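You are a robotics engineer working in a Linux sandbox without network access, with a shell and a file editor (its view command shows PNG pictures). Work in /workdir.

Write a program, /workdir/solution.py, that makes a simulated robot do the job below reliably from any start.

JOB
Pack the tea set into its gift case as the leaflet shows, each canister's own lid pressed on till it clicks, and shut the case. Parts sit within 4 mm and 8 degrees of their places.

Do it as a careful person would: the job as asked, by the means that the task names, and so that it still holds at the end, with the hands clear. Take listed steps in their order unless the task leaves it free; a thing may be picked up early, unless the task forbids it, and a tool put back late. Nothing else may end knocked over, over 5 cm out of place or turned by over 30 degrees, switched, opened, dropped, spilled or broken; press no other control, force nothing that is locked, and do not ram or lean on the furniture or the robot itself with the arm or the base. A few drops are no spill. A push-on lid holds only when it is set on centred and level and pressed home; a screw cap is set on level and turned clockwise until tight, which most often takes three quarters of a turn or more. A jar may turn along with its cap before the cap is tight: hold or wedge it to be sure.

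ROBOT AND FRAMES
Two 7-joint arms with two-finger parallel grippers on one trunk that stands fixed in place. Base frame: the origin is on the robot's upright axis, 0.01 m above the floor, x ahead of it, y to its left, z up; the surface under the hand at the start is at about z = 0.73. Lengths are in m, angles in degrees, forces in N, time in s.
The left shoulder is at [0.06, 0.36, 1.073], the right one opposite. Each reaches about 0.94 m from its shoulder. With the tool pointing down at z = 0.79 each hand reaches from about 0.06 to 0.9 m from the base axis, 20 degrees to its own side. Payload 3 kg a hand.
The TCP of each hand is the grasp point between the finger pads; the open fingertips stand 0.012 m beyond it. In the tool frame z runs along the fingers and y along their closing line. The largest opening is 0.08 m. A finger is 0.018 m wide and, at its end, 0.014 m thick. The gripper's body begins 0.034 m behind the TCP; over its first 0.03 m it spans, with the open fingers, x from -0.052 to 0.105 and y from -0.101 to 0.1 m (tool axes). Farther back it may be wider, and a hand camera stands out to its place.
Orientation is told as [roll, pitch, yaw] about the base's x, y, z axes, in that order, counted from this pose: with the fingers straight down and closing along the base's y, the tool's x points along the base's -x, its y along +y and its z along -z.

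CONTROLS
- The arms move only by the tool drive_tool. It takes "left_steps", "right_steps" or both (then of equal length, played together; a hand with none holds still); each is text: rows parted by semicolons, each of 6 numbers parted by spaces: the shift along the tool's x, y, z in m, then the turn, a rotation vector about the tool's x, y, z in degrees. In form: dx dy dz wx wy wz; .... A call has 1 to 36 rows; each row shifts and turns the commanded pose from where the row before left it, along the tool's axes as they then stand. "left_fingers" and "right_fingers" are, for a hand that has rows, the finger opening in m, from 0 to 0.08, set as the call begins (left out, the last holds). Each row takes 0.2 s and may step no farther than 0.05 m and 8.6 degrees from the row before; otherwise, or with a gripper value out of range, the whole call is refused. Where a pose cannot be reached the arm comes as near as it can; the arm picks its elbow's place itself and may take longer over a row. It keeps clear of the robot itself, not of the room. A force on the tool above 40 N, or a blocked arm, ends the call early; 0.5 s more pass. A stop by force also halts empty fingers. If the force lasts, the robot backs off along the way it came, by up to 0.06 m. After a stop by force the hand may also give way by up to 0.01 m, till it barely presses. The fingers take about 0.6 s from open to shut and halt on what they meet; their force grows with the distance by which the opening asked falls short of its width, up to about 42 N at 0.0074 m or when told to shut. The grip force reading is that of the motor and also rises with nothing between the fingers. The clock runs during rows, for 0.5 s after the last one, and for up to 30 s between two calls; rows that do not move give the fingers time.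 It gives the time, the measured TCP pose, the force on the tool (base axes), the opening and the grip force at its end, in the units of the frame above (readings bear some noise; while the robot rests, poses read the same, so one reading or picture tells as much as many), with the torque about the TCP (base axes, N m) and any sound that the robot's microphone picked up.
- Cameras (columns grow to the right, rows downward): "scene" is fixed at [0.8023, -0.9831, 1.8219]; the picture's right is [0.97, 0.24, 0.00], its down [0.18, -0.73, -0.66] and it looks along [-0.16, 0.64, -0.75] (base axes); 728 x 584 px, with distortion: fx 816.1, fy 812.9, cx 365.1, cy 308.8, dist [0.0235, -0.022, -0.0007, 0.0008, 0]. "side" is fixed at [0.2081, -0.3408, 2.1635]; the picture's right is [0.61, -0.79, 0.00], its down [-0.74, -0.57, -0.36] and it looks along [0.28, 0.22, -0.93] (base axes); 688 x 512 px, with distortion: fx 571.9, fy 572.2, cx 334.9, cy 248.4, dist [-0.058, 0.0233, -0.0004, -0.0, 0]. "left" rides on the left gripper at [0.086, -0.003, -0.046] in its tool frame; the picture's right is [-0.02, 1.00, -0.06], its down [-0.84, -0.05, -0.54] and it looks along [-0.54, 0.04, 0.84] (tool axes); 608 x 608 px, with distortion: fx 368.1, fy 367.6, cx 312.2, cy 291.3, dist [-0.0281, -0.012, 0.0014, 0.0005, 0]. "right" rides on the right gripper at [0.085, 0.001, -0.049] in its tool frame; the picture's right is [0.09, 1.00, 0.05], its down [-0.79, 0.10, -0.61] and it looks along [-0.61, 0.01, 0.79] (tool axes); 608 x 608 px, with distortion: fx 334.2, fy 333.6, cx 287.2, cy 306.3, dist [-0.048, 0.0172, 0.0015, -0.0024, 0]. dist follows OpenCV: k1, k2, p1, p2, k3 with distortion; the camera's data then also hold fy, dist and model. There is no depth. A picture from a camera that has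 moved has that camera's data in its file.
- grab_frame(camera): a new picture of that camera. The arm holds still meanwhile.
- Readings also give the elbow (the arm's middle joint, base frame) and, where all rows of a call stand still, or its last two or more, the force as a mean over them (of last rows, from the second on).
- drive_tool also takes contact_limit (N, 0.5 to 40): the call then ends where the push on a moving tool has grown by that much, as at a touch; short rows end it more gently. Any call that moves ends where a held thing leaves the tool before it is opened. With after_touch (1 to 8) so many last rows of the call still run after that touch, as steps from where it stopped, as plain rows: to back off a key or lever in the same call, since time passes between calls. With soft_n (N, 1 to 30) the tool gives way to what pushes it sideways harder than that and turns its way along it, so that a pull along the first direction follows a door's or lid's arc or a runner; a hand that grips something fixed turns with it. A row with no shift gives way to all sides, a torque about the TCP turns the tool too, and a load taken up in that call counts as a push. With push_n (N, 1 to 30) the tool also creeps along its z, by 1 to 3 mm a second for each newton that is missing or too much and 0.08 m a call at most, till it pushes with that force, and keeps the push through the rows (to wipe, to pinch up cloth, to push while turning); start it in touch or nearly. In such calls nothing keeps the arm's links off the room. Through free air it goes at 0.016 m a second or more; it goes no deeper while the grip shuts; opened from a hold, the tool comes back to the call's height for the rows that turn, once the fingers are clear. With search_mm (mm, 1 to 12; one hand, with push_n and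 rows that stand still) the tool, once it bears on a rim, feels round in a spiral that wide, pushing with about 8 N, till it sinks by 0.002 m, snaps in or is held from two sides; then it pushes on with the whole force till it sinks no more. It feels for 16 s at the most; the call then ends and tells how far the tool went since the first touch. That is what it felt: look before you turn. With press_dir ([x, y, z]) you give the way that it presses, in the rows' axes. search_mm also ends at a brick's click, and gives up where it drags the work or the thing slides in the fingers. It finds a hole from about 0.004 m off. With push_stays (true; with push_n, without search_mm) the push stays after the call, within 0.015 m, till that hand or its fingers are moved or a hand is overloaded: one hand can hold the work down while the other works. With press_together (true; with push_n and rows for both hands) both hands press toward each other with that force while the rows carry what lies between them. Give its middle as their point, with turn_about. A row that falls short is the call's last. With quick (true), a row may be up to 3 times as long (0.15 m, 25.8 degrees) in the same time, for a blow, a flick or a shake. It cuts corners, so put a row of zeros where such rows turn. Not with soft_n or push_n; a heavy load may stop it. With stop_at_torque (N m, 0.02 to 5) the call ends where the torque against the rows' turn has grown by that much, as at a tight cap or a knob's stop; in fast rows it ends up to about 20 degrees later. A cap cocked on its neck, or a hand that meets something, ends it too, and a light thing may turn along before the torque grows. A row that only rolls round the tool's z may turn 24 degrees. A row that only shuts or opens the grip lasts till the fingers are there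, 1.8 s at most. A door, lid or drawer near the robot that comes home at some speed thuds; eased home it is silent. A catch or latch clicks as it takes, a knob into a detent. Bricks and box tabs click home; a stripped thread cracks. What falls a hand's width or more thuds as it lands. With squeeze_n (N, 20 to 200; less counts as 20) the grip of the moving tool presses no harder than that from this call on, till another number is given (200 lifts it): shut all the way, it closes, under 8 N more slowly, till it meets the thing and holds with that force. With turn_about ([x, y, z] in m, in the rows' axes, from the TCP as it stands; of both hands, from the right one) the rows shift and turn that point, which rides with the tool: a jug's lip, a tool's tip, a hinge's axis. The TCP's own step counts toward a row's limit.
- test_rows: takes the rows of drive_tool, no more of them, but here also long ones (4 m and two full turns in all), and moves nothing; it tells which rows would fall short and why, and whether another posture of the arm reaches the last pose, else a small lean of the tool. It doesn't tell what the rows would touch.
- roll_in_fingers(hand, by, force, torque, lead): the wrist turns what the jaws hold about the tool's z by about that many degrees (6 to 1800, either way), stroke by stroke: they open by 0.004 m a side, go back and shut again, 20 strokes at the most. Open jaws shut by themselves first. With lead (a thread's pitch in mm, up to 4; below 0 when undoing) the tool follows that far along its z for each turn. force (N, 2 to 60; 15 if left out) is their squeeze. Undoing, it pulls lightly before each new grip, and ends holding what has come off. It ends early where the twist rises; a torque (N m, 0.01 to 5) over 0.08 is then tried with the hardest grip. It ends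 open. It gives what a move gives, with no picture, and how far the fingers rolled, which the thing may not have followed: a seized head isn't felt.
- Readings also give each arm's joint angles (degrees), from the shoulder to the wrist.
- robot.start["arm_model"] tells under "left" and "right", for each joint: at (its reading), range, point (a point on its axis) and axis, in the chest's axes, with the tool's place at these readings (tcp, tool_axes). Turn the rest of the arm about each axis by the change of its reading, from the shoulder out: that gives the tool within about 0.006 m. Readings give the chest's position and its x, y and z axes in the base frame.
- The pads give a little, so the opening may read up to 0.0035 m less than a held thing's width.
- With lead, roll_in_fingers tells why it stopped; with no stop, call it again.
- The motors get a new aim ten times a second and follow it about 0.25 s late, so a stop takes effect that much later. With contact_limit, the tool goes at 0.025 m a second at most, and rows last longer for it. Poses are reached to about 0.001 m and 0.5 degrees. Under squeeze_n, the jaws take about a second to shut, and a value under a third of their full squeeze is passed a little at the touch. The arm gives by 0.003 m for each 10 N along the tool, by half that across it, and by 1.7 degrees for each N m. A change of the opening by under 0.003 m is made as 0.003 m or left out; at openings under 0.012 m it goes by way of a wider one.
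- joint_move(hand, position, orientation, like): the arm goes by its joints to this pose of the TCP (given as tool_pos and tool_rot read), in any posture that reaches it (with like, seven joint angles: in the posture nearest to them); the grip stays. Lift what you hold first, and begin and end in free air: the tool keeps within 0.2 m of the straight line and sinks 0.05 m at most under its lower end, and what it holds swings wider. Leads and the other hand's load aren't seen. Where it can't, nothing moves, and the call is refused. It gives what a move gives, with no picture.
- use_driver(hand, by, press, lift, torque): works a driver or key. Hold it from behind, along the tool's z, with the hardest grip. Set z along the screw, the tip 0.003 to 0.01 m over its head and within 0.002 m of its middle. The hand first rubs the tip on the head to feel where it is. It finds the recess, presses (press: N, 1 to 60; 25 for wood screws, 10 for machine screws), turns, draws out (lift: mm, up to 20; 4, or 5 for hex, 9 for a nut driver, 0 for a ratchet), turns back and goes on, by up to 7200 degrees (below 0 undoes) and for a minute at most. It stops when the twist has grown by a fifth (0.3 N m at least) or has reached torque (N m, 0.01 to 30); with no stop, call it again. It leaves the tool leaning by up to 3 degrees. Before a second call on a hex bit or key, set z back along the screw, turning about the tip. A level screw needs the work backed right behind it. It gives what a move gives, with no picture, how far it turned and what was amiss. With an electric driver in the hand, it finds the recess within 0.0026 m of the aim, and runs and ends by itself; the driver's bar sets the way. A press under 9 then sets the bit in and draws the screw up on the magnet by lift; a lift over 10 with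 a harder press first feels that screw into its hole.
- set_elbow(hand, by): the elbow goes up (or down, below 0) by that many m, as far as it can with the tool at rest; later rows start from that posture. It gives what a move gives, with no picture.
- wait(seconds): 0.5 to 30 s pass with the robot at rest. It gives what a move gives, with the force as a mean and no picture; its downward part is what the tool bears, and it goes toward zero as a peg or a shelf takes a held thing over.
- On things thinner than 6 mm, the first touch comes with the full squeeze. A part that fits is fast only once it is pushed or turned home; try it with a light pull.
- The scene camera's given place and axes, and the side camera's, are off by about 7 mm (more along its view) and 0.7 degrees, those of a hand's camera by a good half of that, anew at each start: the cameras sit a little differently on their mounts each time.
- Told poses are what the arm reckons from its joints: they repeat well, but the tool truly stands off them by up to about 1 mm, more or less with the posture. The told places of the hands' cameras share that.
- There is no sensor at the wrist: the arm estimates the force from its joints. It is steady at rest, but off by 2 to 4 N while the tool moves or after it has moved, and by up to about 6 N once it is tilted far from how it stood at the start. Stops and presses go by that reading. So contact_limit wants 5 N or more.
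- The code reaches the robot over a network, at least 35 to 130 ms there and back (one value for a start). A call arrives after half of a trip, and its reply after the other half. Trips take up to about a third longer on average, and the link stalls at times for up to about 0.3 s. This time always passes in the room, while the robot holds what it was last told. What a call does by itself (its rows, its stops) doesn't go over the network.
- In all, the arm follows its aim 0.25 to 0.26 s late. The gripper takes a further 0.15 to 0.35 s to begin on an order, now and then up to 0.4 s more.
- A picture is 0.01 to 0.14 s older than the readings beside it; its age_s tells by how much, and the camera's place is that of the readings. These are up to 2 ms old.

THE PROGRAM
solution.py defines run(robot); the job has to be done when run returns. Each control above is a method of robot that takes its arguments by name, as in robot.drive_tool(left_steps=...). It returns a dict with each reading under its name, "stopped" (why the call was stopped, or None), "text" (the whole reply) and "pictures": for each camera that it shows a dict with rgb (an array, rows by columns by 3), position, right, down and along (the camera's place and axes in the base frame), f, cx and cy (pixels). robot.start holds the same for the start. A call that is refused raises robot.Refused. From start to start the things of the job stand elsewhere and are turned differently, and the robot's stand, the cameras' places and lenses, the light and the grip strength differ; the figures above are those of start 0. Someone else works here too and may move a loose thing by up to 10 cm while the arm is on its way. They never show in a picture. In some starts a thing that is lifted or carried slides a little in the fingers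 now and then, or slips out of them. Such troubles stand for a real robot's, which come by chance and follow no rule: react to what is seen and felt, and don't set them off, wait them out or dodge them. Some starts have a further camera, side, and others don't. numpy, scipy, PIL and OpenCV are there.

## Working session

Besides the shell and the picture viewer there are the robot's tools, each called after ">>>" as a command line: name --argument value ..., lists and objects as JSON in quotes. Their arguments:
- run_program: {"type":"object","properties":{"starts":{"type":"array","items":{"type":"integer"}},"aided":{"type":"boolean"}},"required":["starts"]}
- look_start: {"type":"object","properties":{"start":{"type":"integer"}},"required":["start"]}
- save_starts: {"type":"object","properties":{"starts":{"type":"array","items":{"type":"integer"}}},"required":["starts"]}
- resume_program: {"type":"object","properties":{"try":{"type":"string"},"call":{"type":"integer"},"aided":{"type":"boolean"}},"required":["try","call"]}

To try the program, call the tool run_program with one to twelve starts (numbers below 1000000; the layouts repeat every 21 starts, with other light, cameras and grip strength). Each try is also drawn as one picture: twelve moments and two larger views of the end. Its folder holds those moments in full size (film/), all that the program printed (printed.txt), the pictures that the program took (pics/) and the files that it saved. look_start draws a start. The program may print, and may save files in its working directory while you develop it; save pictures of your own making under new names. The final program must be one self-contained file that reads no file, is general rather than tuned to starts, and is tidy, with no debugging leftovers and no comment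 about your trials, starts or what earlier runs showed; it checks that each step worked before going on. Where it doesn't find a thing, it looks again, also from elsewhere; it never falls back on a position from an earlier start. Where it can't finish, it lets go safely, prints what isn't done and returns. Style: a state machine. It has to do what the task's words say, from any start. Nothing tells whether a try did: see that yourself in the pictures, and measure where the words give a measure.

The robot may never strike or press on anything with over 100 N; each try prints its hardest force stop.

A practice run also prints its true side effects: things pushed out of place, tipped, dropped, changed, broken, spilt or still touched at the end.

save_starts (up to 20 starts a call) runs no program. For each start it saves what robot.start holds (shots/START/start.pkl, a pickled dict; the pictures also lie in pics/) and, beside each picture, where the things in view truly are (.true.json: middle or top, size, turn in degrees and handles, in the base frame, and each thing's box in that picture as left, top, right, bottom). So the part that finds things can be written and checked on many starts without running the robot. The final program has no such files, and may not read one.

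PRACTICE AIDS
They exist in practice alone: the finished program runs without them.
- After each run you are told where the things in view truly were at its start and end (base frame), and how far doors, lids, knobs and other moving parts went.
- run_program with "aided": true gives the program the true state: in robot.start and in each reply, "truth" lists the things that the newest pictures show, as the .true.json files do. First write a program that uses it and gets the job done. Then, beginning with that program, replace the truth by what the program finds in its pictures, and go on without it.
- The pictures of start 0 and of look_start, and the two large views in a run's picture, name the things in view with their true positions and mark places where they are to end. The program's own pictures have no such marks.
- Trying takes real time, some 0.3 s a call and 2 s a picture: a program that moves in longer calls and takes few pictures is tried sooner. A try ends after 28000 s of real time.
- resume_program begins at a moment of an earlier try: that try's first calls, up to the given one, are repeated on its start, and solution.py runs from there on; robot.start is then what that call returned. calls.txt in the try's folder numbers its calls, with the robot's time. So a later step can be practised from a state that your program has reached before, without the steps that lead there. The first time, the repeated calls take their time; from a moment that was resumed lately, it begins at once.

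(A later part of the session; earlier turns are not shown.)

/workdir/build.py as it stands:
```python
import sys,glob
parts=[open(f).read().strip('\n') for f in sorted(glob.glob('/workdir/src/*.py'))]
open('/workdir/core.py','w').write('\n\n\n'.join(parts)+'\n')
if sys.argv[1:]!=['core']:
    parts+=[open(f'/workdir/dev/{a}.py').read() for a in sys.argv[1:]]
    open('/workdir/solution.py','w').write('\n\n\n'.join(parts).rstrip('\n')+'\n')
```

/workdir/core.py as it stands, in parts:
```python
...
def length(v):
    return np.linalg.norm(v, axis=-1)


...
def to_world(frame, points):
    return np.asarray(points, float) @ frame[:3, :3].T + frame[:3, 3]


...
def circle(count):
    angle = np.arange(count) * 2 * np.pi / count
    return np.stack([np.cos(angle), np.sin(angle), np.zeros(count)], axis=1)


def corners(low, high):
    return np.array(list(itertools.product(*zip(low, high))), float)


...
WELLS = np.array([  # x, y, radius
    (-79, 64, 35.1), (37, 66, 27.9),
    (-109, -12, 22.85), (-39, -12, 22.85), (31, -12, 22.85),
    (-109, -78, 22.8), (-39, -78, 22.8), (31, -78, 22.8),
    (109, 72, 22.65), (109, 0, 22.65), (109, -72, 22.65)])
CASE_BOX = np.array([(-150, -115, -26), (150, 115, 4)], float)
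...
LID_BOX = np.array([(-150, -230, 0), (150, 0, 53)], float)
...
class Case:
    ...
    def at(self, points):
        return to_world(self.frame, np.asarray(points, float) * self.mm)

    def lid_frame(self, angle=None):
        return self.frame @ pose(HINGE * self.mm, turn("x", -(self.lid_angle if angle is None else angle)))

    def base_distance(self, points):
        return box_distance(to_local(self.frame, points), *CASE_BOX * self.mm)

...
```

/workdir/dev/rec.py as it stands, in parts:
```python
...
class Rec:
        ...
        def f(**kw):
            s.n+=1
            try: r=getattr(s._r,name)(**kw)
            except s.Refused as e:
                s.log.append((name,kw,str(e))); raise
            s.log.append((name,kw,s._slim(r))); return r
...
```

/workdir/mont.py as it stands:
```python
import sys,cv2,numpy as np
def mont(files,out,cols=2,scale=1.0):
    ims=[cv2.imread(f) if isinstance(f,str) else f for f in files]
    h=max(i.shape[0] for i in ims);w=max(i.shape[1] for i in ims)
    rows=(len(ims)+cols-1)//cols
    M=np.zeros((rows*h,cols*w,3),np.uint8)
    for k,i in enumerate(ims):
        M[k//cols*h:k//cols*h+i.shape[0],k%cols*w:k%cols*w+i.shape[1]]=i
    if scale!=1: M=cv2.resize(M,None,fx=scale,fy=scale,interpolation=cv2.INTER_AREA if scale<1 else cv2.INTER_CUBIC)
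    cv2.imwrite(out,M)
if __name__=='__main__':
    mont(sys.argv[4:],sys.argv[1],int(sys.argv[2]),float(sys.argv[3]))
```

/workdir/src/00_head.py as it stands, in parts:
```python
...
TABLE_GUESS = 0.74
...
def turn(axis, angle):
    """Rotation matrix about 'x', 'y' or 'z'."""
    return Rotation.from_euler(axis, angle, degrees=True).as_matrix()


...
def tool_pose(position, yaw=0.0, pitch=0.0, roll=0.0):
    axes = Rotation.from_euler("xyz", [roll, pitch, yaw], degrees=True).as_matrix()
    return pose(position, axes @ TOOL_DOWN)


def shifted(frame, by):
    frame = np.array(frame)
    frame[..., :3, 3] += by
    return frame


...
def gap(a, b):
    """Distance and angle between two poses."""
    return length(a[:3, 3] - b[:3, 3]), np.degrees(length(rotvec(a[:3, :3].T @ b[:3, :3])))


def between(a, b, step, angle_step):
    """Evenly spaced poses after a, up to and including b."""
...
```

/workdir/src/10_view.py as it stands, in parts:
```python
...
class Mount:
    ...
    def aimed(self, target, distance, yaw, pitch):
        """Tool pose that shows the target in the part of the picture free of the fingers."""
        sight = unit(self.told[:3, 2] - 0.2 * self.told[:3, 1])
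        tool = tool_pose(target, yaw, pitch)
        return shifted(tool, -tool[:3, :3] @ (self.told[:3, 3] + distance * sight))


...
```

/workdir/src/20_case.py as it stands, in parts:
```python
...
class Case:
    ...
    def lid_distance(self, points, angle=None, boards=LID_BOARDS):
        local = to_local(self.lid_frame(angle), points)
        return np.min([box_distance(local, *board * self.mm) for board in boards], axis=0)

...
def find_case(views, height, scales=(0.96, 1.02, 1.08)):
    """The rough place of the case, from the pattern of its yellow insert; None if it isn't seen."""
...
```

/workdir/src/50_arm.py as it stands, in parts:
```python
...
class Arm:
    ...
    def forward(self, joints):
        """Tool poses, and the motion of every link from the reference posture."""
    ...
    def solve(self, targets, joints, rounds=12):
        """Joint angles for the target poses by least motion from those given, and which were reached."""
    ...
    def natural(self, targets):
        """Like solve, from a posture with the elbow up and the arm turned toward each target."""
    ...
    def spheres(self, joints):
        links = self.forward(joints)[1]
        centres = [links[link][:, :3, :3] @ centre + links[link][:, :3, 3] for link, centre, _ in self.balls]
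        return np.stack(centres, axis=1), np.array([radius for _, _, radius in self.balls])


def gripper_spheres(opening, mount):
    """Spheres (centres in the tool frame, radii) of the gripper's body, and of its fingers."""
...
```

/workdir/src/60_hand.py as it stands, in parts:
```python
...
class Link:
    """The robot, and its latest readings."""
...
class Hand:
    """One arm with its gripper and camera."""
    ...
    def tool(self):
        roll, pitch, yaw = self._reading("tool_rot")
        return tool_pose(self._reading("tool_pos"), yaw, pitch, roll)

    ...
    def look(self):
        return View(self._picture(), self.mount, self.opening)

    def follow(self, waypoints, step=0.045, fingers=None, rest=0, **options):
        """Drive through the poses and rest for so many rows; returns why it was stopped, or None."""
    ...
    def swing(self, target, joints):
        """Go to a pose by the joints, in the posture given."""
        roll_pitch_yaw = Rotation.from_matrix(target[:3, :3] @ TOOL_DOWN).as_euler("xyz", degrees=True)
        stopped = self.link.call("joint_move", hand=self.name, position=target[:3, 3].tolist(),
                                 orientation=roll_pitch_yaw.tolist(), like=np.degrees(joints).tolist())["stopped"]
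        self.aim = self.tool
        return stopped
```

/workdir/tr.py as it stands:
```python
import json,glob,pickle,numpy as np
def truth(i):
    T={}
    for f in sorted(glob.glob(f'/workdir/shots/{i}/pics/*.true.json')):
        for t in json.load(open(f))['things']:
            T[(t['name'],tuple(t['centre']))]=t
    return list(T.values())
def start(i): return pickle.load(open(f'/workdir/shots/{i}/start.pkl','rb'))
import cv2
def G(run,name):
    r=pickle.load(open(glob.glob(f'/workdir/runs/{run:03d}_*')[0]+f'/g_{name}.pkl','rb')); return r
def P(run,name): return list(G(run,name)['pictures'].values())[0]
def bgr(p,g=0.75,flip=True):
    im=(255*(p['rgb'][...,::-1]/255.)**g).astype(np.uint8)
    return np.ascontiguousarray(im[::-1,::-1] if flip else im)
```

```bash
cd /workdir; rm -f view/*.png
python3 - <<'E'
from core import *
import tr
from mont import mont
ims=[]
for i in range(20):
    im=np.full((330,470,3),255,np.uint8); f=lambda p:(int(250-p[1]*340),int(380-p[0]*340))
    T=tr.truth(i); c=T[[('case' in t['name']) for t in T].index(True)]
    case=Case([*c['centre'][:2],0.76],c['yaw'],c['size'][0]/.3); case.lid_angle=102
    for sy in(.36,-.36):
        for r,col in((.79,(0,160,0)),(.88,(0,0,200))): cv2.circle(im,f([.06,sy]),int(r*340),col,1)
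    for P in (case.at(corners(*CASE_BOX)),to_world(case.lid_frame(),corners(*LID_BOX)*case.mm)):
        cv2.polylines(im,[cv2.convexHull(np.array([f(p) for p in P]))],True,(0,70,130),2)
    for w in WELLS: cv2.circle(im,f(case.at([w[0],w[1],0])),int(w[2]*.34),(0,150,200),1)
    O=[t for t in T if t is not c]
    for t in O: cv2.circle(im,f(t['centre']),int(t['size'][1]*170),(0,0,0) if 'pot' in t['name'] else (200,100,0),-1)
    P=np.array([t['centre'] for t in O]); D=length(P[:,None,:2]-P[None,:,:2])+np.eye(len(P))
    far=lambda P: np.minimum(length(P[:,:2]-[.06,.36]),length(P[:,:2]-[.06,-.36])).max()
    P[:,2]=.76
    print(i,'mind %.3f'%D.min(),'casegap %.3f'%case.base_distance(P).min(),'far part %.3f well %.3f'%(far(P),far(case.at(WELLS))),P.min(0)[:2],P.max(0)[:2])
    cv2.putText(im,str(i),(5,25),0,.8,(0,0,0),2); cv2.rectangle(im,(0,0),(469,329),(0,0,0)); ims.append(im)
mont(ims,'view/a.png',4,0.85)
E
```

```text
0 mind 0.067 casegap 0.044 far part 0.810 well 0.663 [ 0.399 -0.443] [0.834 0.311]
1 mind 0.072 casegap 0.047 far part 0.843 well 0.605 [ 0.346 -0.2  ] [0.84  0.663]
2 mind 0.067 casegap 0.051 far part 0.838 well 0.856 [ 0.395 -0.306] [0.855 0.556]
3 mind 0.078 casegap 0.057 far part 0.833 well 0.721 [ 0.343 -0.294] [0.845 0.603]
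4 mind 0.073 casegap 0.096 far part 0.801 well 0.601 [ 0.323 -0.472] [0.857 0.379]
5 mind 0.090 casegap 0.046 far part 0.857 well 0.727 [ 0.392 -0.358] [0.855 0.462]
6 mind 0.084 casegap 0.073 far part 0.890 well 0.692 [ 0.377 -0.38 ] [0.931 0.387]
7 mind 0.077 casegap 0.041 far part 0.876 well 0.698 [ 0.408 -0.324] [0.861 0.374]
8 mind 0.075 casegap 0.048 far part 0.872 well 0.744 [ 0.394 -0.236] [0.878 0.49 ]
9 mind 0.067 casegap 0.059 far part 0.890 well 0.848 [ 0.381 -0.348] [0.937 0.388]
10 mind 0.078 casegap 0.062 far part 0.746 well 0.918 [ 0.404 -0.412] [0.805 0.28 ]
11 mind 0.079 casegap 0.074 far part 0.872 well 0.598 [ 0.275 -0.081] [0.926 0.783]
12 mind 0.090 casegap 0.091 far part 0.758 well 0.863 [ 0.376 -0.485] [0.809 0.318]
13 mind 0.059 casegap 0.063 far part 0.881 well 0.738 [ 0.35  -0.261] [0.881 0.462]
14 mind 0.061 casegap 0.075 far part 0.868 well 0.682 [ 0.388 -0.365] [0.873 0.4  ]
15 mind 0.080 casegap 0.061 far part 0.893 well 0.718 [ 0.388 -0.354] [0.894 0.492]
16 mind 0.057 casegap 0.044 far part 0.853 well 0.735 [ 0.381 -0.375] [0.874 0.425]
17 mind 0.069 casegap 0.044 far part 0.847 well 0.813 [ 0.404 -0.428] [0.895 0.437]
18 mind 0.074 casegap 0.042 far part 0.898 well 0.737 [ 0.368 -0.388] [0.911 0.345]
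19 mind 0.065 casegap 0.043 far part 0.850 well 0.721 [ 0.33  -0.435] [0.854 0.344]
```

View /workdir/view/a.png

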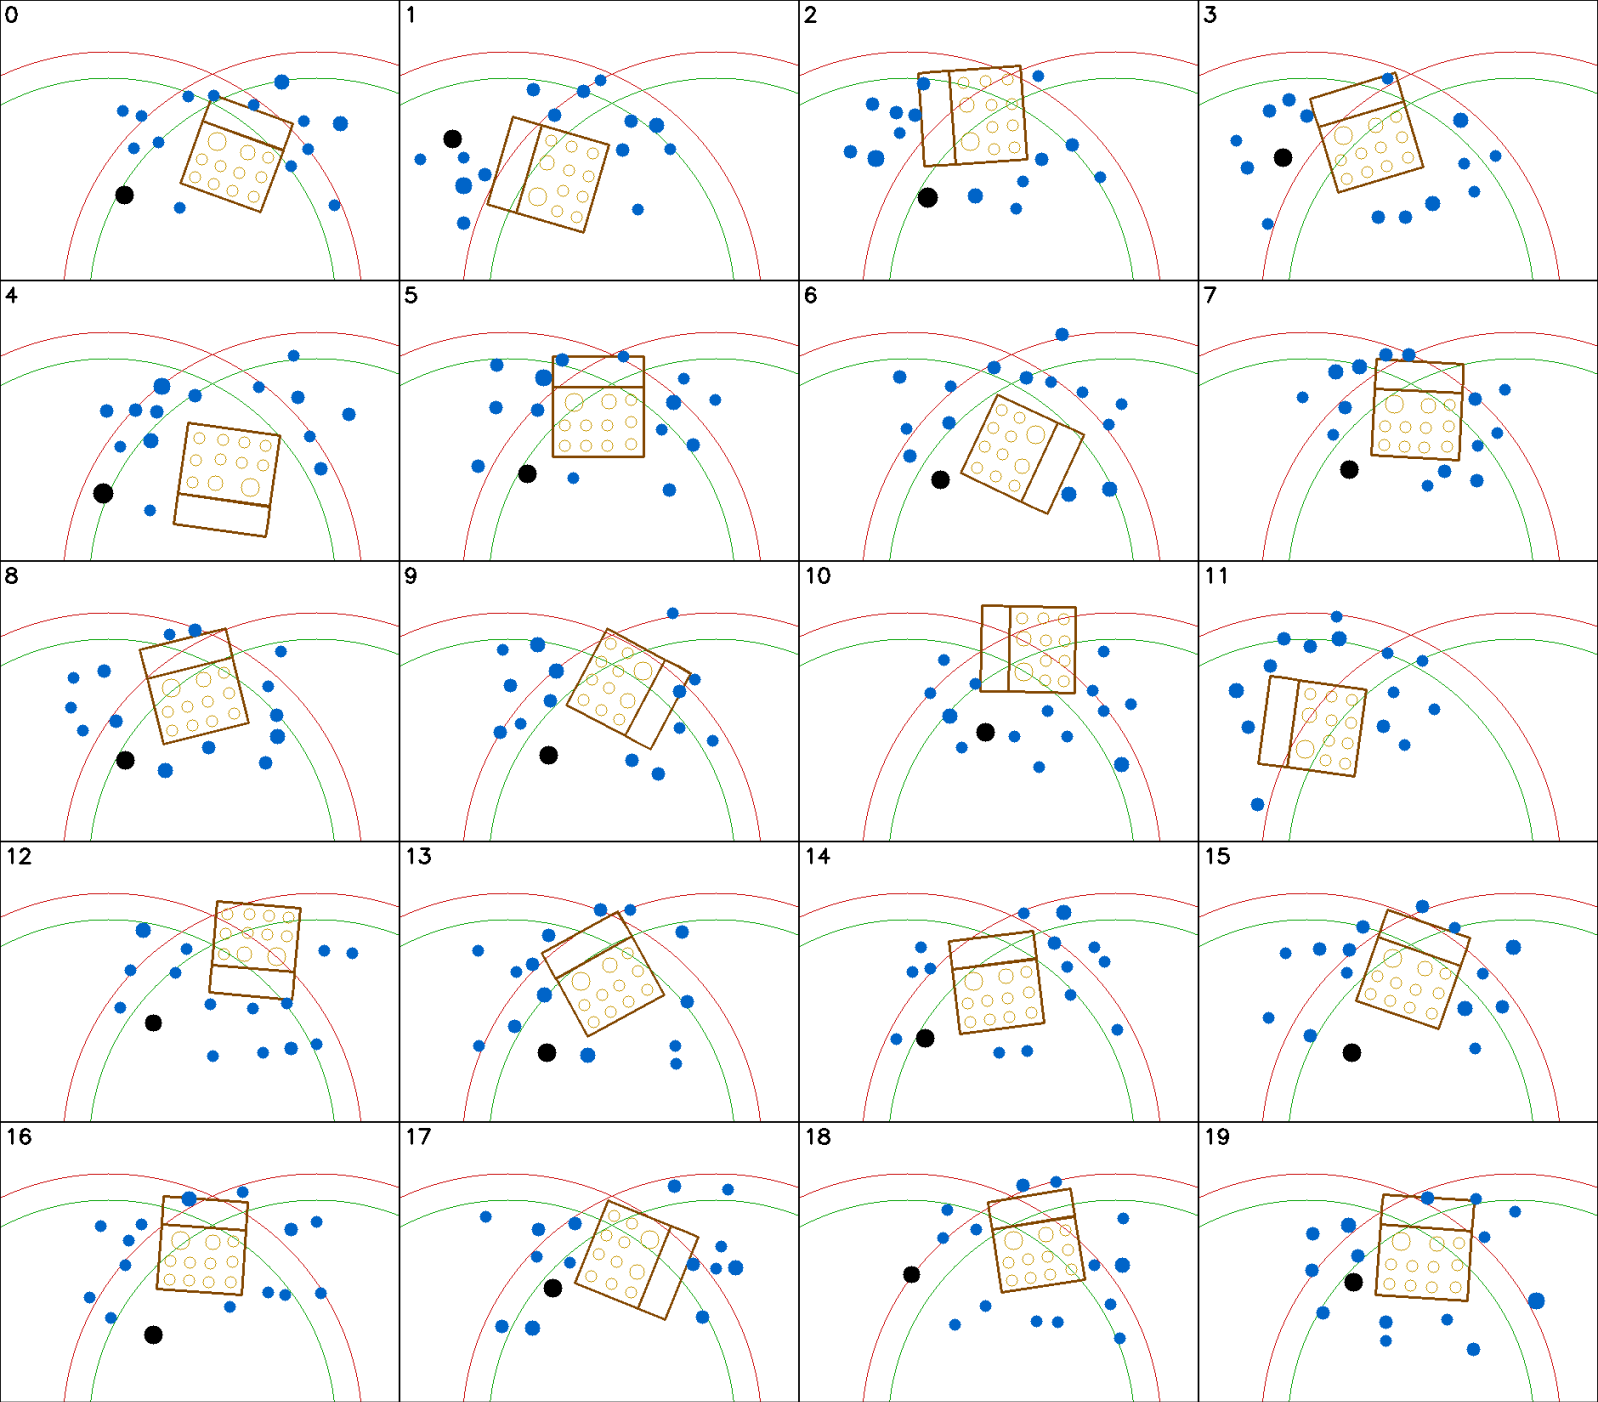

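```bash
cd /workdir
cat > dev/exp1.py <<'E'
def run(robot):
    F=open('out.txt','w'); L=lambda *a: print(*a,file=F,flush=True)
    np.set_printoptions(precision=4,suppress=True)
    link=Link(robot); H={n:Hand(link,n) for n in('left','right')}; h=H['right']
    case=Case([0.540,-0.068,0.7565],-110.5,0.9815); case.lid_angle=101.6
    def T(a,p=0): return tool_pose(to_world(case.lid_frame(a),np.array([0,-245,21])*case.mm),case.yaw+90,p)
    def rep(n,r): L(n,r,h.tool[:3,3],h.force,h.opening,[l for l in link.readings['text'].split('\n') if not l.startswith(('left','right','chest'))])
    H['left'].follow([tool_pose([0.62,0.2,1.1]),tool_pose([0.66,0.26,1.0],-110,-40)])
    h.follow([shifted(h.aim,[0,0,0.05]),shifted(T(101.6),[0,0,0.08])])
    rep('down',h.follow([T(101.6)],contact_limit=6)); h.look()
    rep('grip',h.follow([],fingers=0,rest=6,squeeze_n=20)); h.look()
    def arc(a,b,p0=0,p1=0,**k): 
        n=int(abs(a-b)/3)+1; return h.follow([T(x,p) for x,p in zip(np.linspace(a,b,n+1)[1:],np.linspace(p0,p1,n+1)[1:])],**k)
    rep('90',arc(101.6,90)); rep('70',arc(90,70)); rep('45',arc(70,45)); H['left'].look()
    rep('20',arc(45,20,0,-10)); rep('10',arc(20,10,-10,-15)); h.look(); H['left'].look()
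    rep('open',h.follow([],fingers=0.07,rest=8)); H['left'].look()
    h.follow([shifted(h.aim,[0,0,0.1])],fingers=0)
    P=tool_pose(case.at([0,-108,57.5])+[0,0,0.012],case.yaw+90)
    h.follow([shifted(P,[0,0,0.06])])
    for z in (0.03,0.02,0.01,0.006,0.003,0,-0.002,-0.004,-0.006):
        rep(z,h.follow([shifted(P,[0,0,z])],step=0.004,rest=2))
    H['left'].look()
    h.follow([shifted(P,[0,0,0.06])])
E
python3 build.py exp1 rec
```

```text
(no output)
```

>>> run_program --starts '[21]' --aided true

```text
start 21: the program ran to its end; ended at 42 s after 31 calls; force stops 0; side effects: none; picture: runs/006_start21/film.png
truly, at the start (base frame, m): wooden gift case middle [0.541, -0.067, 0.746], turned -110.0 degrees; small clay teapot middle [0.444, 0.305, 0.753], turned 124.0 degrees; small clay lid middle [0.788, -0.005, 0.742], turned -4.0 degrees; green serving beaker middle [0.834, -0.239, 0.757], turned 83.0 degrees; tea strainer middle [0.69, -0.443, 0.743], turned 30.0 degrees; white tasting cup middle [0.783, 0.085, 0.75], turned -162.0 degrees; white tasting cup middle [0.624, 0.186, 0.75], turned 104.0 degrees; white tasting cup middle [0.399, 0.113, 0.75], turned 103.0 degrees; green tasting cup middle [0.735, 0.311, 0.75], turned 96.0 degrees; green tasting cup middle [0.717, 0.246, 0.75], turned -2.0 degrees; green tasting cup middle [0.543, -0.272, 0.75], turned 65.0 degrees; red tea canister middle [0.754, -0.143, 0.759], turned 46.0 degrees; black tea canister middle [0.602, -0.33, 0.759], turned -172.0 degrees; blue tea canister middle [0.605, 0.272, 0.759], turned -50.0 degrees; red canister lid middle [0.408, -0.423, 0.738], turned -142.0 degrees; black canister lid middle [0.7, -0.315, 0.738], turned 61.0 degrees
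truly, at the end (base frame, m): wooden gift case middle [0.543, -0.07, 0.746], turned -110.0 degrees; small clay teapot middle [0.444, 0.305, 0.753], turned 124.0 degrees; small clay lid middle [0.788, -0.005, 0.742], turned -4.0 degrees; green serving beaker middle [0.834, -0.239, 0.757], turned 83.0 degrees; tea strainer middle [0.69, -0.443, 0.743], turned 30.0 degrees; white tasting cup middle [0.783, 0.085, 0.75], turned -162.0 degrees; white tasting cup middle [0.624, 0.186, 0.75], turned 104.0 degrees; white tasting cup middle [0.399, 0.113, 0.75], turned 103.0 degrees; green tasting cup middle [0.735, 0.311, 0.75], turned 96.0 degrees; green tasting cup middle [0.717, 0.246, 0.75], turned -2.0 degrees; green tasting cup middle [0.543, -0.272, 0.75], turned 65.0 degrees; red tea canister middle [0.754, -0.143, 0.759], turned 46.0 degrees; black tea canister middle [0.602, -0.33, 0.759], turned -172.0 degrees; blue tea canister middle [0.605, 0.272, 0.759], turned -50.0 degrees; red canister lid middle [0.408, -0.423, 0.738], turned -142.0 degrees; black canister lid middle [0.7, -0.315, 0.738], turned 61.0 degrees
```

```bash
cd /workdir; rm -f view/*.png; d=$(ls -d runs/* | tail -1); cat $d/out.txt; python3 - $d <<'E'
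from mont import *; import glob
fs=sorted(glob.glob(sys.argv[1]+'/pics/*.png'))[6:]
mont([cv2.imread(f)[::-1,::-1] for f in fs[1:]],'view/a.png',3,0.8)
E
```

```text
down None [ 0.71   -0.1324  0.9926] [-0.4  0.1  2.6] 0.08 ['time: 10.2']
grip None [ 0.7102 -0.1323  0.9927] [ 2.2 -0.3 -0.9] 0.049 ['time: 13.4']
90 None [ 0.6649 -0.1151  1.0014] [ 1.1 -1.1  0.9] 0.049 ['time: 14.9']
70 None [ 0.5868 -0.086   0.995 ] [ 0.1 -1.1  5.2] 0.049 ['time: 16.8']
45 None [ 0.4993 -0.053   0.9462] [1.4 0.7 0.7] 0.049 ['time: 19.2']
20 None [ 0.4413 -0.0317  0.862 ] [ 2.6  0.3 -3.2] 0.049 ['time: 21.6']
10 None [ 0.4278 -0.0268  0.822 ] [ 1.  -1.1 -1.7] 0.049 ['time: 23.1']
open None [ 0.4277 -0.0267  0.8231] [0.2 0.5 0.5] 0.0701 ['time: 25.8', 'heard: thud']
0.03 None [ 0.4411 -0.0315  0.8544] [1.1 0.  0.8] 0.0003 ['time: 30.9']
0.02 None [ 0.4415 -0.0316  0.8445] [ 0.6 -0.9  0. ] 0.0003 ['time: 32.5']
0.01 None [ 0.4412 -0.0314  0.8348] [ 1.2 -0.8  1.3] 0.0003 ['time: 34.0']
0.006 None [ 0.4412 -0.0314  0.8305] [ 1.8 -0.6  1. ] 0.0003 ['time: 35.1']
0.003 None [ 0.441  -0.0315  0.8281] [ 2.1 -1.2  0.7] 0.0003 ['time: 36.3']
0 None [ 0.4412 -0.0314  0.825 ] [ 1.9 -0.5  1. ] 0.0003 ['time: 37.5']
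-0.002 None [ 0.4412 -0.0314  0.8249] [ 0.7 -1.6  5.2] 0.0003 ['time: 38.6']
-0.004 fell short [ 0.4412 -0.0314  0.8249] [-0.7 -3.1 10.3] 0.0003 ['time: 39.8']
-0.006 fell short [ 0.4412 -0.0314  0.8249] [-5.1 -7.1 25. ] 0.0003 ['time: 41.2']
```

View /workdir/view/a.png

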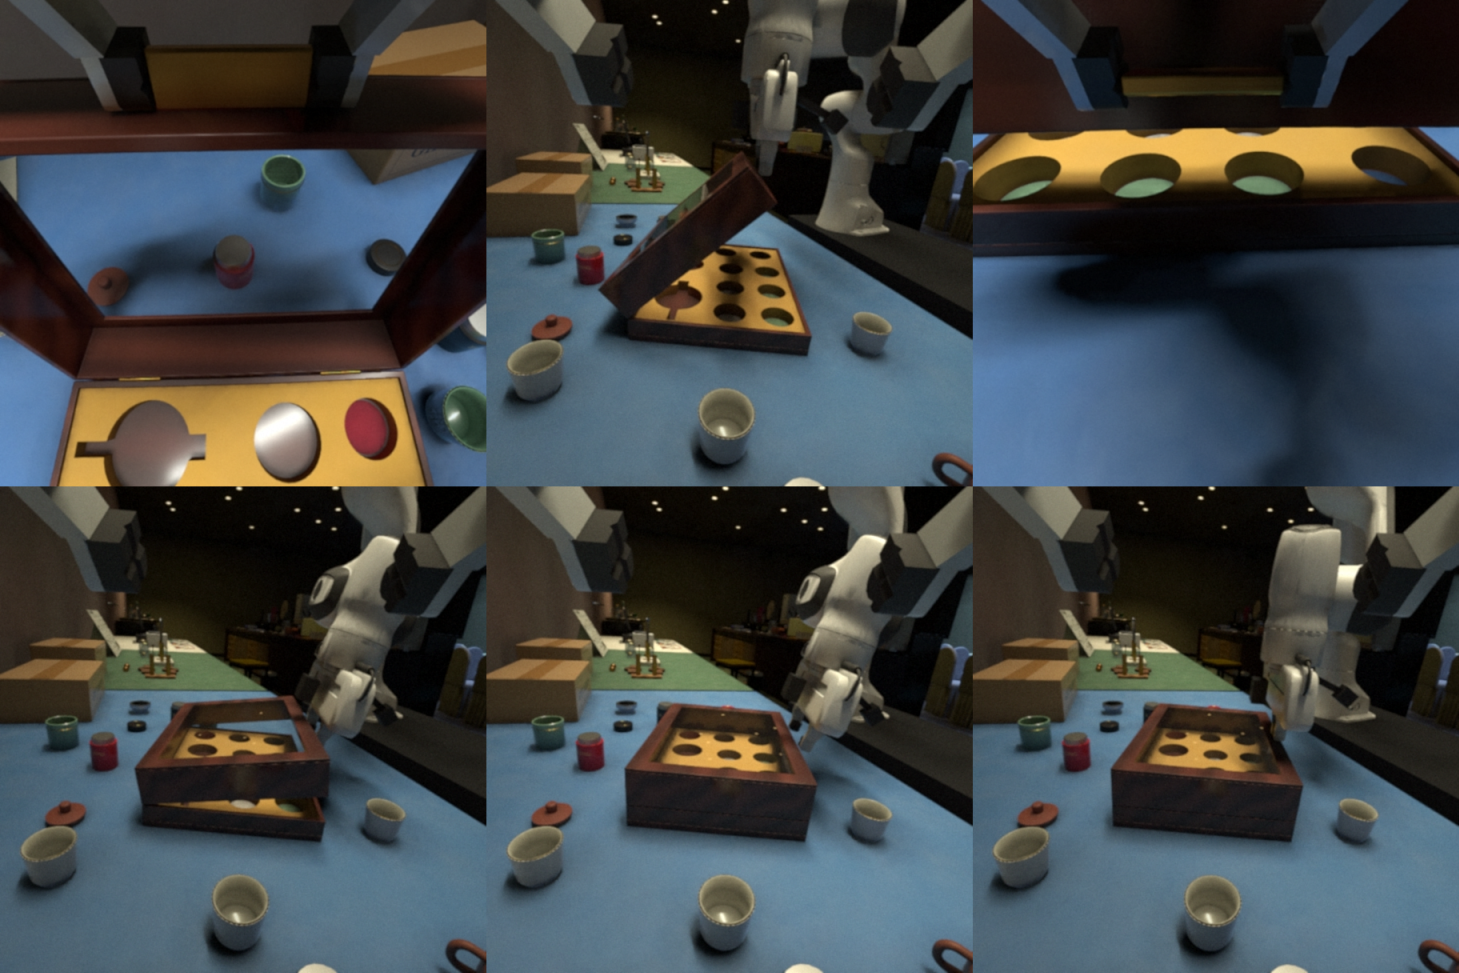

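```bash
cd /workdir
cat > dev/exp2.py <<'E'
def run(robot):
    F=open('out.txt','w'); L=lambda *a: print(*a,file=F,flush=True)
    np.set_printoptions(precision=4,suppress=True)
    link=Link(robot); H={n:Hand(link,n) for n in('left','right')}; h=H['right']
    case=Case([0.811,-0.107,0.7637],-1,0.987); case.lid_angle=101.6
    def rep(n,r): L(n,r,h.tool[:3,3],link.readings['right_tool_rot'],h.force,link.readings['right_torque'],h.opening,np.degrees(h.joints),[l for l in link.readings['text'].split('\n') if not l.startswith(('left','right','chest'))])
    def tru():
        t=robot.grab_frame(camera='scene')['truth'][0]; L('   ',t['centre'],t['yaw'],t['tilt'])
    h.follow([shifted(h.aim,[0,0,0.08])])
    H['left'].follow([tool_pose([0.34,0.36,1.2])])
    T=tool_pose([0.7,-0.4,1.1],170,30); q,ok=h.arm.natural(np.array([T])); L(np.degrees(q),ok)
    rep('swing',h.swing(T,q[0]))
    q2=q+np.radians([30,0,-40,0,20,0,0]); q2,ok=h.arm.solve(np.array([T]),q2); L(np.degrees(q2),ok)
    rep('swing',h.swing(T,q2[0])); rep('swing',h.swing(T,q[0]))
    for r in (0.86,0.9,0.92,0.93,0.935,0.94,0.943):
        e=np.radians(10); T=tool_pose(h.arm.shoulder+r*np.array([np.cos(e),0,-np.sin(e)]),180,57)
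        q,ok=h.arm.solve(np.array([T]),h.joints,30); L('  want',T[:3,3],np.degrees(q).round(),ok)
        rep(r,h.follow([T],step=0.02,rest=1))
    T=tool_pose([0.6,-0.3,1.05],0,0); q,ok=h.arm.natural(np.array([T])); rep('swing',h.swing(T,q[0]))
    G=tool_pose(case.at([-74,-12,-3]),case.yaw+90)
    rep('over',h.follow([shifted(G,[0,0,0.08])],fingers=0.04,rest=1)); h.look()
    rep('down',h.follow([G],contact_limit=6))
    rep('grip',h.follow([],fingers=0,rest=6)); h.look(); tru()
    rep('pull',h.follow([shifted(G,[-0.03,0,0])],step=0.01)); tru()
    rep('side',h.follow([shifted(G,[-0.03,-0.07,0])],step=0.01)); tru()
    G2=shifted(G,[-0.03,-0.07,0]); G2[:3,:3]=turn('z',-40)@G2[:3,:3]
    for P in between(h.aim,G2,1,14):
        rep('turn',h.follow(between(h.aim,P,1,3))); tru()
    rep('rest',h.follow([],rest=3))
    rep('lift',h.follow([shifted(G2,[0,0,0.012])],step=0.004,rest=3)); tru()
    rep('down',h.follow([G2],step=0.004,rest=1)); tru()
    rep('open',h.follow([],fingers=0.035,rest=5)); h.follow([shifted(G2,[0,0,0.06])]); tru()
E
python3 build.py exp2 rec
```

```text
(no output)
```

>>> run_program --starts '[10]' --aided true

```text
start 10: the program ran to its end; ended at 52 s after 39 calls; force stops 0; side effects: none; picture: runs/007_start10/film.png
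truly, at the start (base frame, m): wooden gift case middle [0.811, -0.107, 0.754], turned -1.0 degrees; small clay teapot middle [0.525, 0.091, 0.762], turned -80.0 degrees; small clay lid middle [0.693, 0.124, 0.751], turned 101.0 degrees; green serving beaker middle [0.581, 0.212, 0.765], turned -100.0 degrees; tea strainer middle [0.414, -0.381, 0.752], turned -71.0 degrees; white tasting cup middle [0.776, 0.234, 0.758], turned 14.0 degrees; white tasting cup middle [0.404, -0.096, 0.758], turned 164.0 degrees; white tasting cup middle [0.805, -0.32, 0.758], turned 69.0 degrees; green tasting cup middle [0.668, -0.28, 0.758], turned -161.0 degrees; green tasting cup middle [0.51, -0.011, 0.758], turned 96.0 degrees; green tasting cup middle [0.511, -0.193, 0.758], turned 100.0 degrees; red tea canister middle [0.471, 0.171, 0.767], turned -34.0 degrees; black tea canister middle [0.661, 0.28, 0.767], turned 53.0 degrees; blue tea canister middle [0.6, -0.124, 0.767], turned 112.0 degrees; red canister lid middle [0.621, -0.412, 0.746], turned 82.0 degrees; black canister lid middle [0.6, -0.318, 0.746], turned -121.0 degrees
truly, at the end (base frame, m): wooden gift case middle [0.771, -0.226, 0.754], turned -41.0 degrees; small clay teapot middle [0.525, 0.091, 0.762], turned -80.0 degrees; small clay lid middle [0.693, 0.124, 0.751], turned 101.0 degrees; green serving beaker middle [0.581, 0.212, 0.765], turned -100.0 degrees; tea strainer middle [0.414, -0.381, 0.752], turned -71.0 degrees; white tasting cup middle [0.776, 0.234, 0.758], turned 14.0 degrees; white tasting cup middle [0.404, -0.096, 0.758], turned 164.0 degrees; white tasting cup middle [0.759, -0.405, 0.758], turned 33.0 degrees; green tasting cup middle [0.659, -0.315, 0.758], turned -159.0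 degrees; green tasting cup middle [0.51, -0.011, 0.758], turned 96.0 degrees; green tasting cup middle [0.511, -0.193, 0.758], turned 100.0 degrees; red tea canister middle [0.471, 0.171, 0.767], turned -34.0 degrees; black tea canister middle [0.661, 0.28, 0.767], turned 53.0 degrees; blue tea canister middle [0.592, -0.133, 0.767], turned 96.0 degrees; red canister lid middle [0.621, -0.412, 0.746], turned 82.0 degrees; black canister lid middle [0.6, -0.318, 0.746], turned -121.0 degrees
```

```bash
cd /workdir; rm -f view/*.png; d=$(ls -d runs/* | tail -1); cat $d/out.txt
```

```text
[[  -2.0317    2.8968   -1.4523  121.4264   -7.3122   26.0235 -167.7199]] [ True]
swing None [ 0.7    -0.4001  1.1002] [-0.1, 29.7, 170.2] [-1.6  0.  -0.5] [0.1, 0.06, 0.1] 0.0801 [  -1.3    3.    -2.2  121.2   -6.7   26.4 -168.3] ['time: 8.1']
[[  33.9128    3.6234  -37.6219  121.5093   -2.8987   25.844  -170.7741]] [ True]
swing None [ 0.7005 -0.4003  1.1004] [-0.1, 29.8, 170.1] [-1.4 -1.1 -0.6] [0.35, -0.12, 0.11] 0.0801 [  30.6    3.7  -34.3  121.1   -2.8   26.3 -171. ] ['time: 9.9']
swing None [ 0.7    -0.3999  1.1   ] [-0.1, 29.7, 170.1] [-0.9 -1.  -0.4] [0.26, 0.0, 0.15] 0.0801 [  -1.4    3.    -2.1  121.2   -6.8   26.4 -168.2] ['time: 11.7']
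  want [ 0.9071 -0.3599  0.9239] [[   1.   55.   -4.   83.  -12.  -14. -166.]] [ True]
0.86 None [ 0.9075 -0.3608  0.924 ] [0.5, 57.0, -179.8] [-1.8 -1.7 -0.8] [0.42, -0.12, 0.34] 0.0801 [   1.9   54.7   -5.8   82.3  -13.8  -14.3 -163.5] ['time: 15.2']
  want [ 0.9465 -0.3599  0.9169] [[  -2.   63.   -1.   67.  -16.   -7. -165.]] [ True]
0.9 None [ 0.9473 -0.361   0.9175] [0.6, 57.0, -179.8] [-2.3 -1.2  2. ] [0.43, 0.06, 0.29] 0.0801 [  -1.    63.4   -1.7   66.3  -15.6   -6.9 -164.3] ['time: 16.4']
  want [ 0.9662 -0.3599  0.9134] [[  -3.   69.    2.   56.  -16.   -2. -167.]] [ True]
0.92 None [ 0.9674 -0.3619  0.9146] [0.2, 57.1, 179.9] [-2.3 -1.3  1.1] [0.27, -0.03, 0.13] 0.0801 [  -2.7   69.5    1.8   55.3  -16.2   -1.9 -166.3] ['time: 17.4']
  want [ 0.9761 -0.3599  0.9117] [[  -3.   73.    4.   49.  -16.    1. -168.]] [ True]
0.93 None [ 0.9772 -0.3615  0.9132] [0.2, 57.1, 179.9] [-2.5 -0.2 -0.7] [0.2, -0.05, 0.0] 0.0801 [  -3.2   73.4    3.6   48.2  -16.2    1.3 -167.8] ['time: 18.3']
  want [ 0.981  -0.3599  0.9108] [[  -3.   76.    5.   45.  -16.    3. -169.]] [ True]
0.935 None [ 0.982  -0.3612  0.9127] [0.1, 57.1, 179.8] [-2.2 -0.3  0.6] [0.34, -0.03, 0.18] 0.0801 [  -3.3   75.9    4.7   43.7  -16.     3.4 -169. ] ['time: 19.3']
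  want [ 0.9859 -0.3599  0.91  ] [[  -3.   79.    6.   39.  -16.    6. -171.]] [ True]
0.94 None [ 0.9863 -0.3615  0.9113] [0.2, 57.1, 179.9] [-2.7 -2.   1.6] [0.39, 0.01, 0.29] 0.0801 [  -3.4   79.2    6.    37.9  -15.6    6.1 -170.7] ['time: 20.2']
  want [ 0.9889 -0.3599  0.9094] [[  -3.   82.    7.   33.  -15.    8. -173.]] [False]
0.943 None [ 0.9893 -0.3618  0.9113] [0.2, 57.1, 179.9] [-2.3 -1.4  1.5] [0.42, -0.09, 0.29] 0.0801 [  -3.1   83.2    7.3   30.7  -14.6    9.3 -172.8] ['time: 21.2']
swing None [ 0.6004 -0.2997  1.0503] [0.0, 0.0, 0.1] [ 0.2 -0.3 -0.3] [0.13, -0.02, 0.24] 0.0801 [  9.    0.5  -2.7 121.1   0.1  58.4   6.3] ['time: 26.2']
over None [ 0.7372 -0.1181  0.8394] [0.4, 0.0, 89.1] [-0.4  0.3  0.2] [0.05, -0.03, 0.16] 0.04 [  9.5  47.2  12.8  83.6 -11.9  50.9 -63.1] ['time: 29.4']
down None [ 0.7378 -0.1179  0.7612] [0.2, 0.0, 88.9] [-1.1 -0.8  2.3] [0.02, -0.17, 0.18] 0.0398 [ 10.6  55.8  11.4  80.8 -13.3  44.9 -62.3] ['time: 33.2']
grip None [ 0.7381 -0.1175  0.7611] [0.0, -0.1, 88.9] [0.6 0.9 2. ] [0.06, -0.45, 0.16] 0.0273 [ 10.6  55.8  11.4  80.8 -13.4  44.7 -62.3] ['time: 35.4']
    [0.81, -0.107, 0.754] -1.0 0
pull None [ 0.7082 -0.1191  0.7611] [0.1, 0.0, 88.3] [ 2.1 -0.8  3.5] [0.03, 0.27, -0.14] 0.0273 [ 10.5  51.1  11.4  89.9 -13.7  40.5 -60.1] ['time: 36.7']
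    [0.78, -0.109, 0.754] -2.0 0
side None [ 0.7068 -0.1856  0.7607] [0.0, 0.0, 89.7] [-1.   4.2  0.2] [-0.22, -0.63, 0.34] 0.0273 [  4.5  47.9  11.5  96.2 -14.1  37.2 -66.2] ['time: 38.7']
    [0.778, -0.174, 0.754] 0.0 0
turn None [ 0.7074 -0.1868  0.761 ] [-0.1, 0.0, 77.1] [-1.9  1.   2.9] [-0.04, -0.28, 0.85] 0.0275 [  6.5  47.7   9.2  96.2 -11.3  37.  -55.3] ['time: 40.3']
    [0.78, -0.191, 0.754] -13.0 0
turn None [ 0.7074 -0.1873  0.7609] [0.0, 0.0, 63.6] [-0.7  1.5  1.8] [-0.02, -0.31, 0.95] 0.0275 [  8.8  47.4   6.7  96.4  -8.2  36.7 -43.7] ['time: 42.0']
    [0.777, -0.209, 0.754] -26.0 0
turn fell short [ 0.7081 -0.1873  0.7609] [0.0, 0.0, 50.6] [-1.1  2.5  1.4] [0.02, -0.17, 0.79] 0.0275 [ 10.9  47.3   4.3  96.3  -5.3  36.6 -32.5] ['time: 43.6']
    [0.771, -0.224, 0.754] -39.0 0
rest None [ 0.7079 -0.1875  0.7609] [0.0, 0.0, 50.2] [-1.9  2.2  2.5] [0.04, -0.14, 0.89] 0.0273 [ 11.   47.2   4.2  96.4  -5.2  36.6 -32.2] ['time: 44.8']
lift fell short [ 0.7069 -0.1884  0.7681] [0.7, 0.8, 47.3] [  0.6   1.  -10.8] [-0.24, 0.47, 0.11] 0.0273 [ 11.3  46.5   3.9  96.   -4.3  38.6 -29.9] ['time: 46.6']
    [0.768, -0.228, 0.76] -43.0 2
down None [ 0.7091 -0.1877  0.7614] [-0.3, -0.7, 48.7] [ 0.3 -1.5 -8.8] [0.16, 0.1, 0.07] 0.0273 [ 11.1  47.1   4.1  96.8  -4.8  35.5 -30.9] ['time: 47.8']
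    [0.771, -0.226, 0.755] -41.0 0
open None [ 0.7094 -0.1873  0.7611] [-0.2, -0.7, 48.5] [-0.9 -0.7 -0.3] [0.06, -0.16, 0.14] 0.0352 [ 11.1  47.2   4.1  96.5  -4.8  35.8 -30.9] ['time: 50.9']
    [0.771, -0.226, 0.754] -41.0 0
```

```bash
cd /workdir
cat > dev/collect.py <<'E'
F=open('out.txt','w'); L=lambda *a: print(*a,file=F,flush=True)
def hop(h,T,z=1.12):
    a=h.aim.copy(); a[2,3]=max(a[2,3],z); b=T.copy(); b[2,3]=max(b[2,3],z)
    q,ok=h.arm.natural(np.array([T,b]))
    if not ok.all(): L('cannot',h.name,T[:3,3]); return False
    if gap(a,h.aim)[0]>0.002: h.follow([a])
    try: r=h.swing(b,q[1])
    except h.link.robot.Refused as e: L('refused',e); return False
    r=h.follow([T],rest=1)
    if r: L(h.name,r,np.degrees(q[0]).round(),np.degrees(h.joints))
    return True
def run(robot):
    link=Link(robot); H={n:Hand(link,n) for n in('left','right')}
    park={n:tool_pose([0.34,s*0.36,1.2]) for n,s in(('left',1),('right',-1))}
    for n,h in H.items(): hop(h,park[n])
    views=[]
    for n,s in(('left',1),('right',-1)):
        h=H[n]
        for x,y,z,yaw,p in((.40,.30,1.15,0,20),(.52,.40,1.14,80,0),(.68,.32,1.14,0,0),(.82,.31,1.12,-120,12),(.66,.05,1.14,-20,0),(.42,.05,1.15,0,20)):
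            if hop(h,tool_pose([x,s*y,z],s*yaw,p)): views.append(h.look())
        hop(h,park[n])
    case=find_case(views,TABLE_GUESS+0.026); L(case.state,case.yaw); case.lid_angle=102
    things=[t for t in robot.start['truth'] if 'case' not in t['name']]
    P=np.array([t['centre'] for t in things])
    def free(h,T):
        q,ok=h.arm.natural(np.array([T,shifted(T,[0,0,max(0,1.12-T[2,3])/2]),shifted(T,[0,0,max(0,1.12-T[2,3])])]))
        if not ok.all(): return False
        c,r=h.arm.spheres(q); tools=h.arm.forward(q)[0]
        for cc,rr in gripper_spheres(0.08,h.mount):
            c=np.concatenate([c,np.array([to_world(t,cc) for t in tools])],1); r=np.r_[r,rr]
        return (case.lid_distance(c)-r).min()>0.03 and (c[...,0]+r)[c[...,2]-r<0.9].max(initial=0)<0.8
    for n,h in H.items():
        for dy,d,p in((0,0.25,15),(-90,0.3,0),(180,0.42,25),(90,0.3,0)):
            for e in (0,20,-20,40,-40):
                T=h.mount.aimed(case.at([0,-20,0]),d,case.yaw+90+dy+e,p)
                if free(h,T) and hop(h,T): views.append(h.look()); break
        done=set()
        for t in things:
            c=np.array(t['centre'])
            if (c[1]>0.05)!=(n=='left') or t['name'] in done: continue
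            done.add(t['name'])
            for d,p,ys in((0.15,-42,range(-150,180,15)),(0.15,0,(0,40,-40,80,-80,130,-130))):
                opts=[]
                for y in ys:
                    T=h.mount.aimed(c,d,y,p); T[2,3]=max(T[2,3],t['foot_top_z'][0]+0.095); eye=to_world(T,h.mount.told[:3,3])
                    oth=P[length(P-c)>0.01]; line=np.linspace(eye,c,6)[:4]
                    sc=min(length(oth[:,None,:2]-line[:,:2]).min(),0.07,case.base_distance(line*[1,1,0]+[0,0,.76]).min()+0.02)
                    if 'teapot' in t['name'] and p: sc+=0.2*abs(np.sin(np.radians(y-t['yaw'])))
                    opts.append((-sc+abs(y)*1e-5,y,T))
                for sc,y,T in sorted(opts,key=lambda o:o[:2]):
                    if free(h,T) and hop(h,T): h.look(); L('closeup',robot.n,t['name'],p); break
        hop(h,park[n])
E
python3 build.py collect rec
```

```text
(no output)
```

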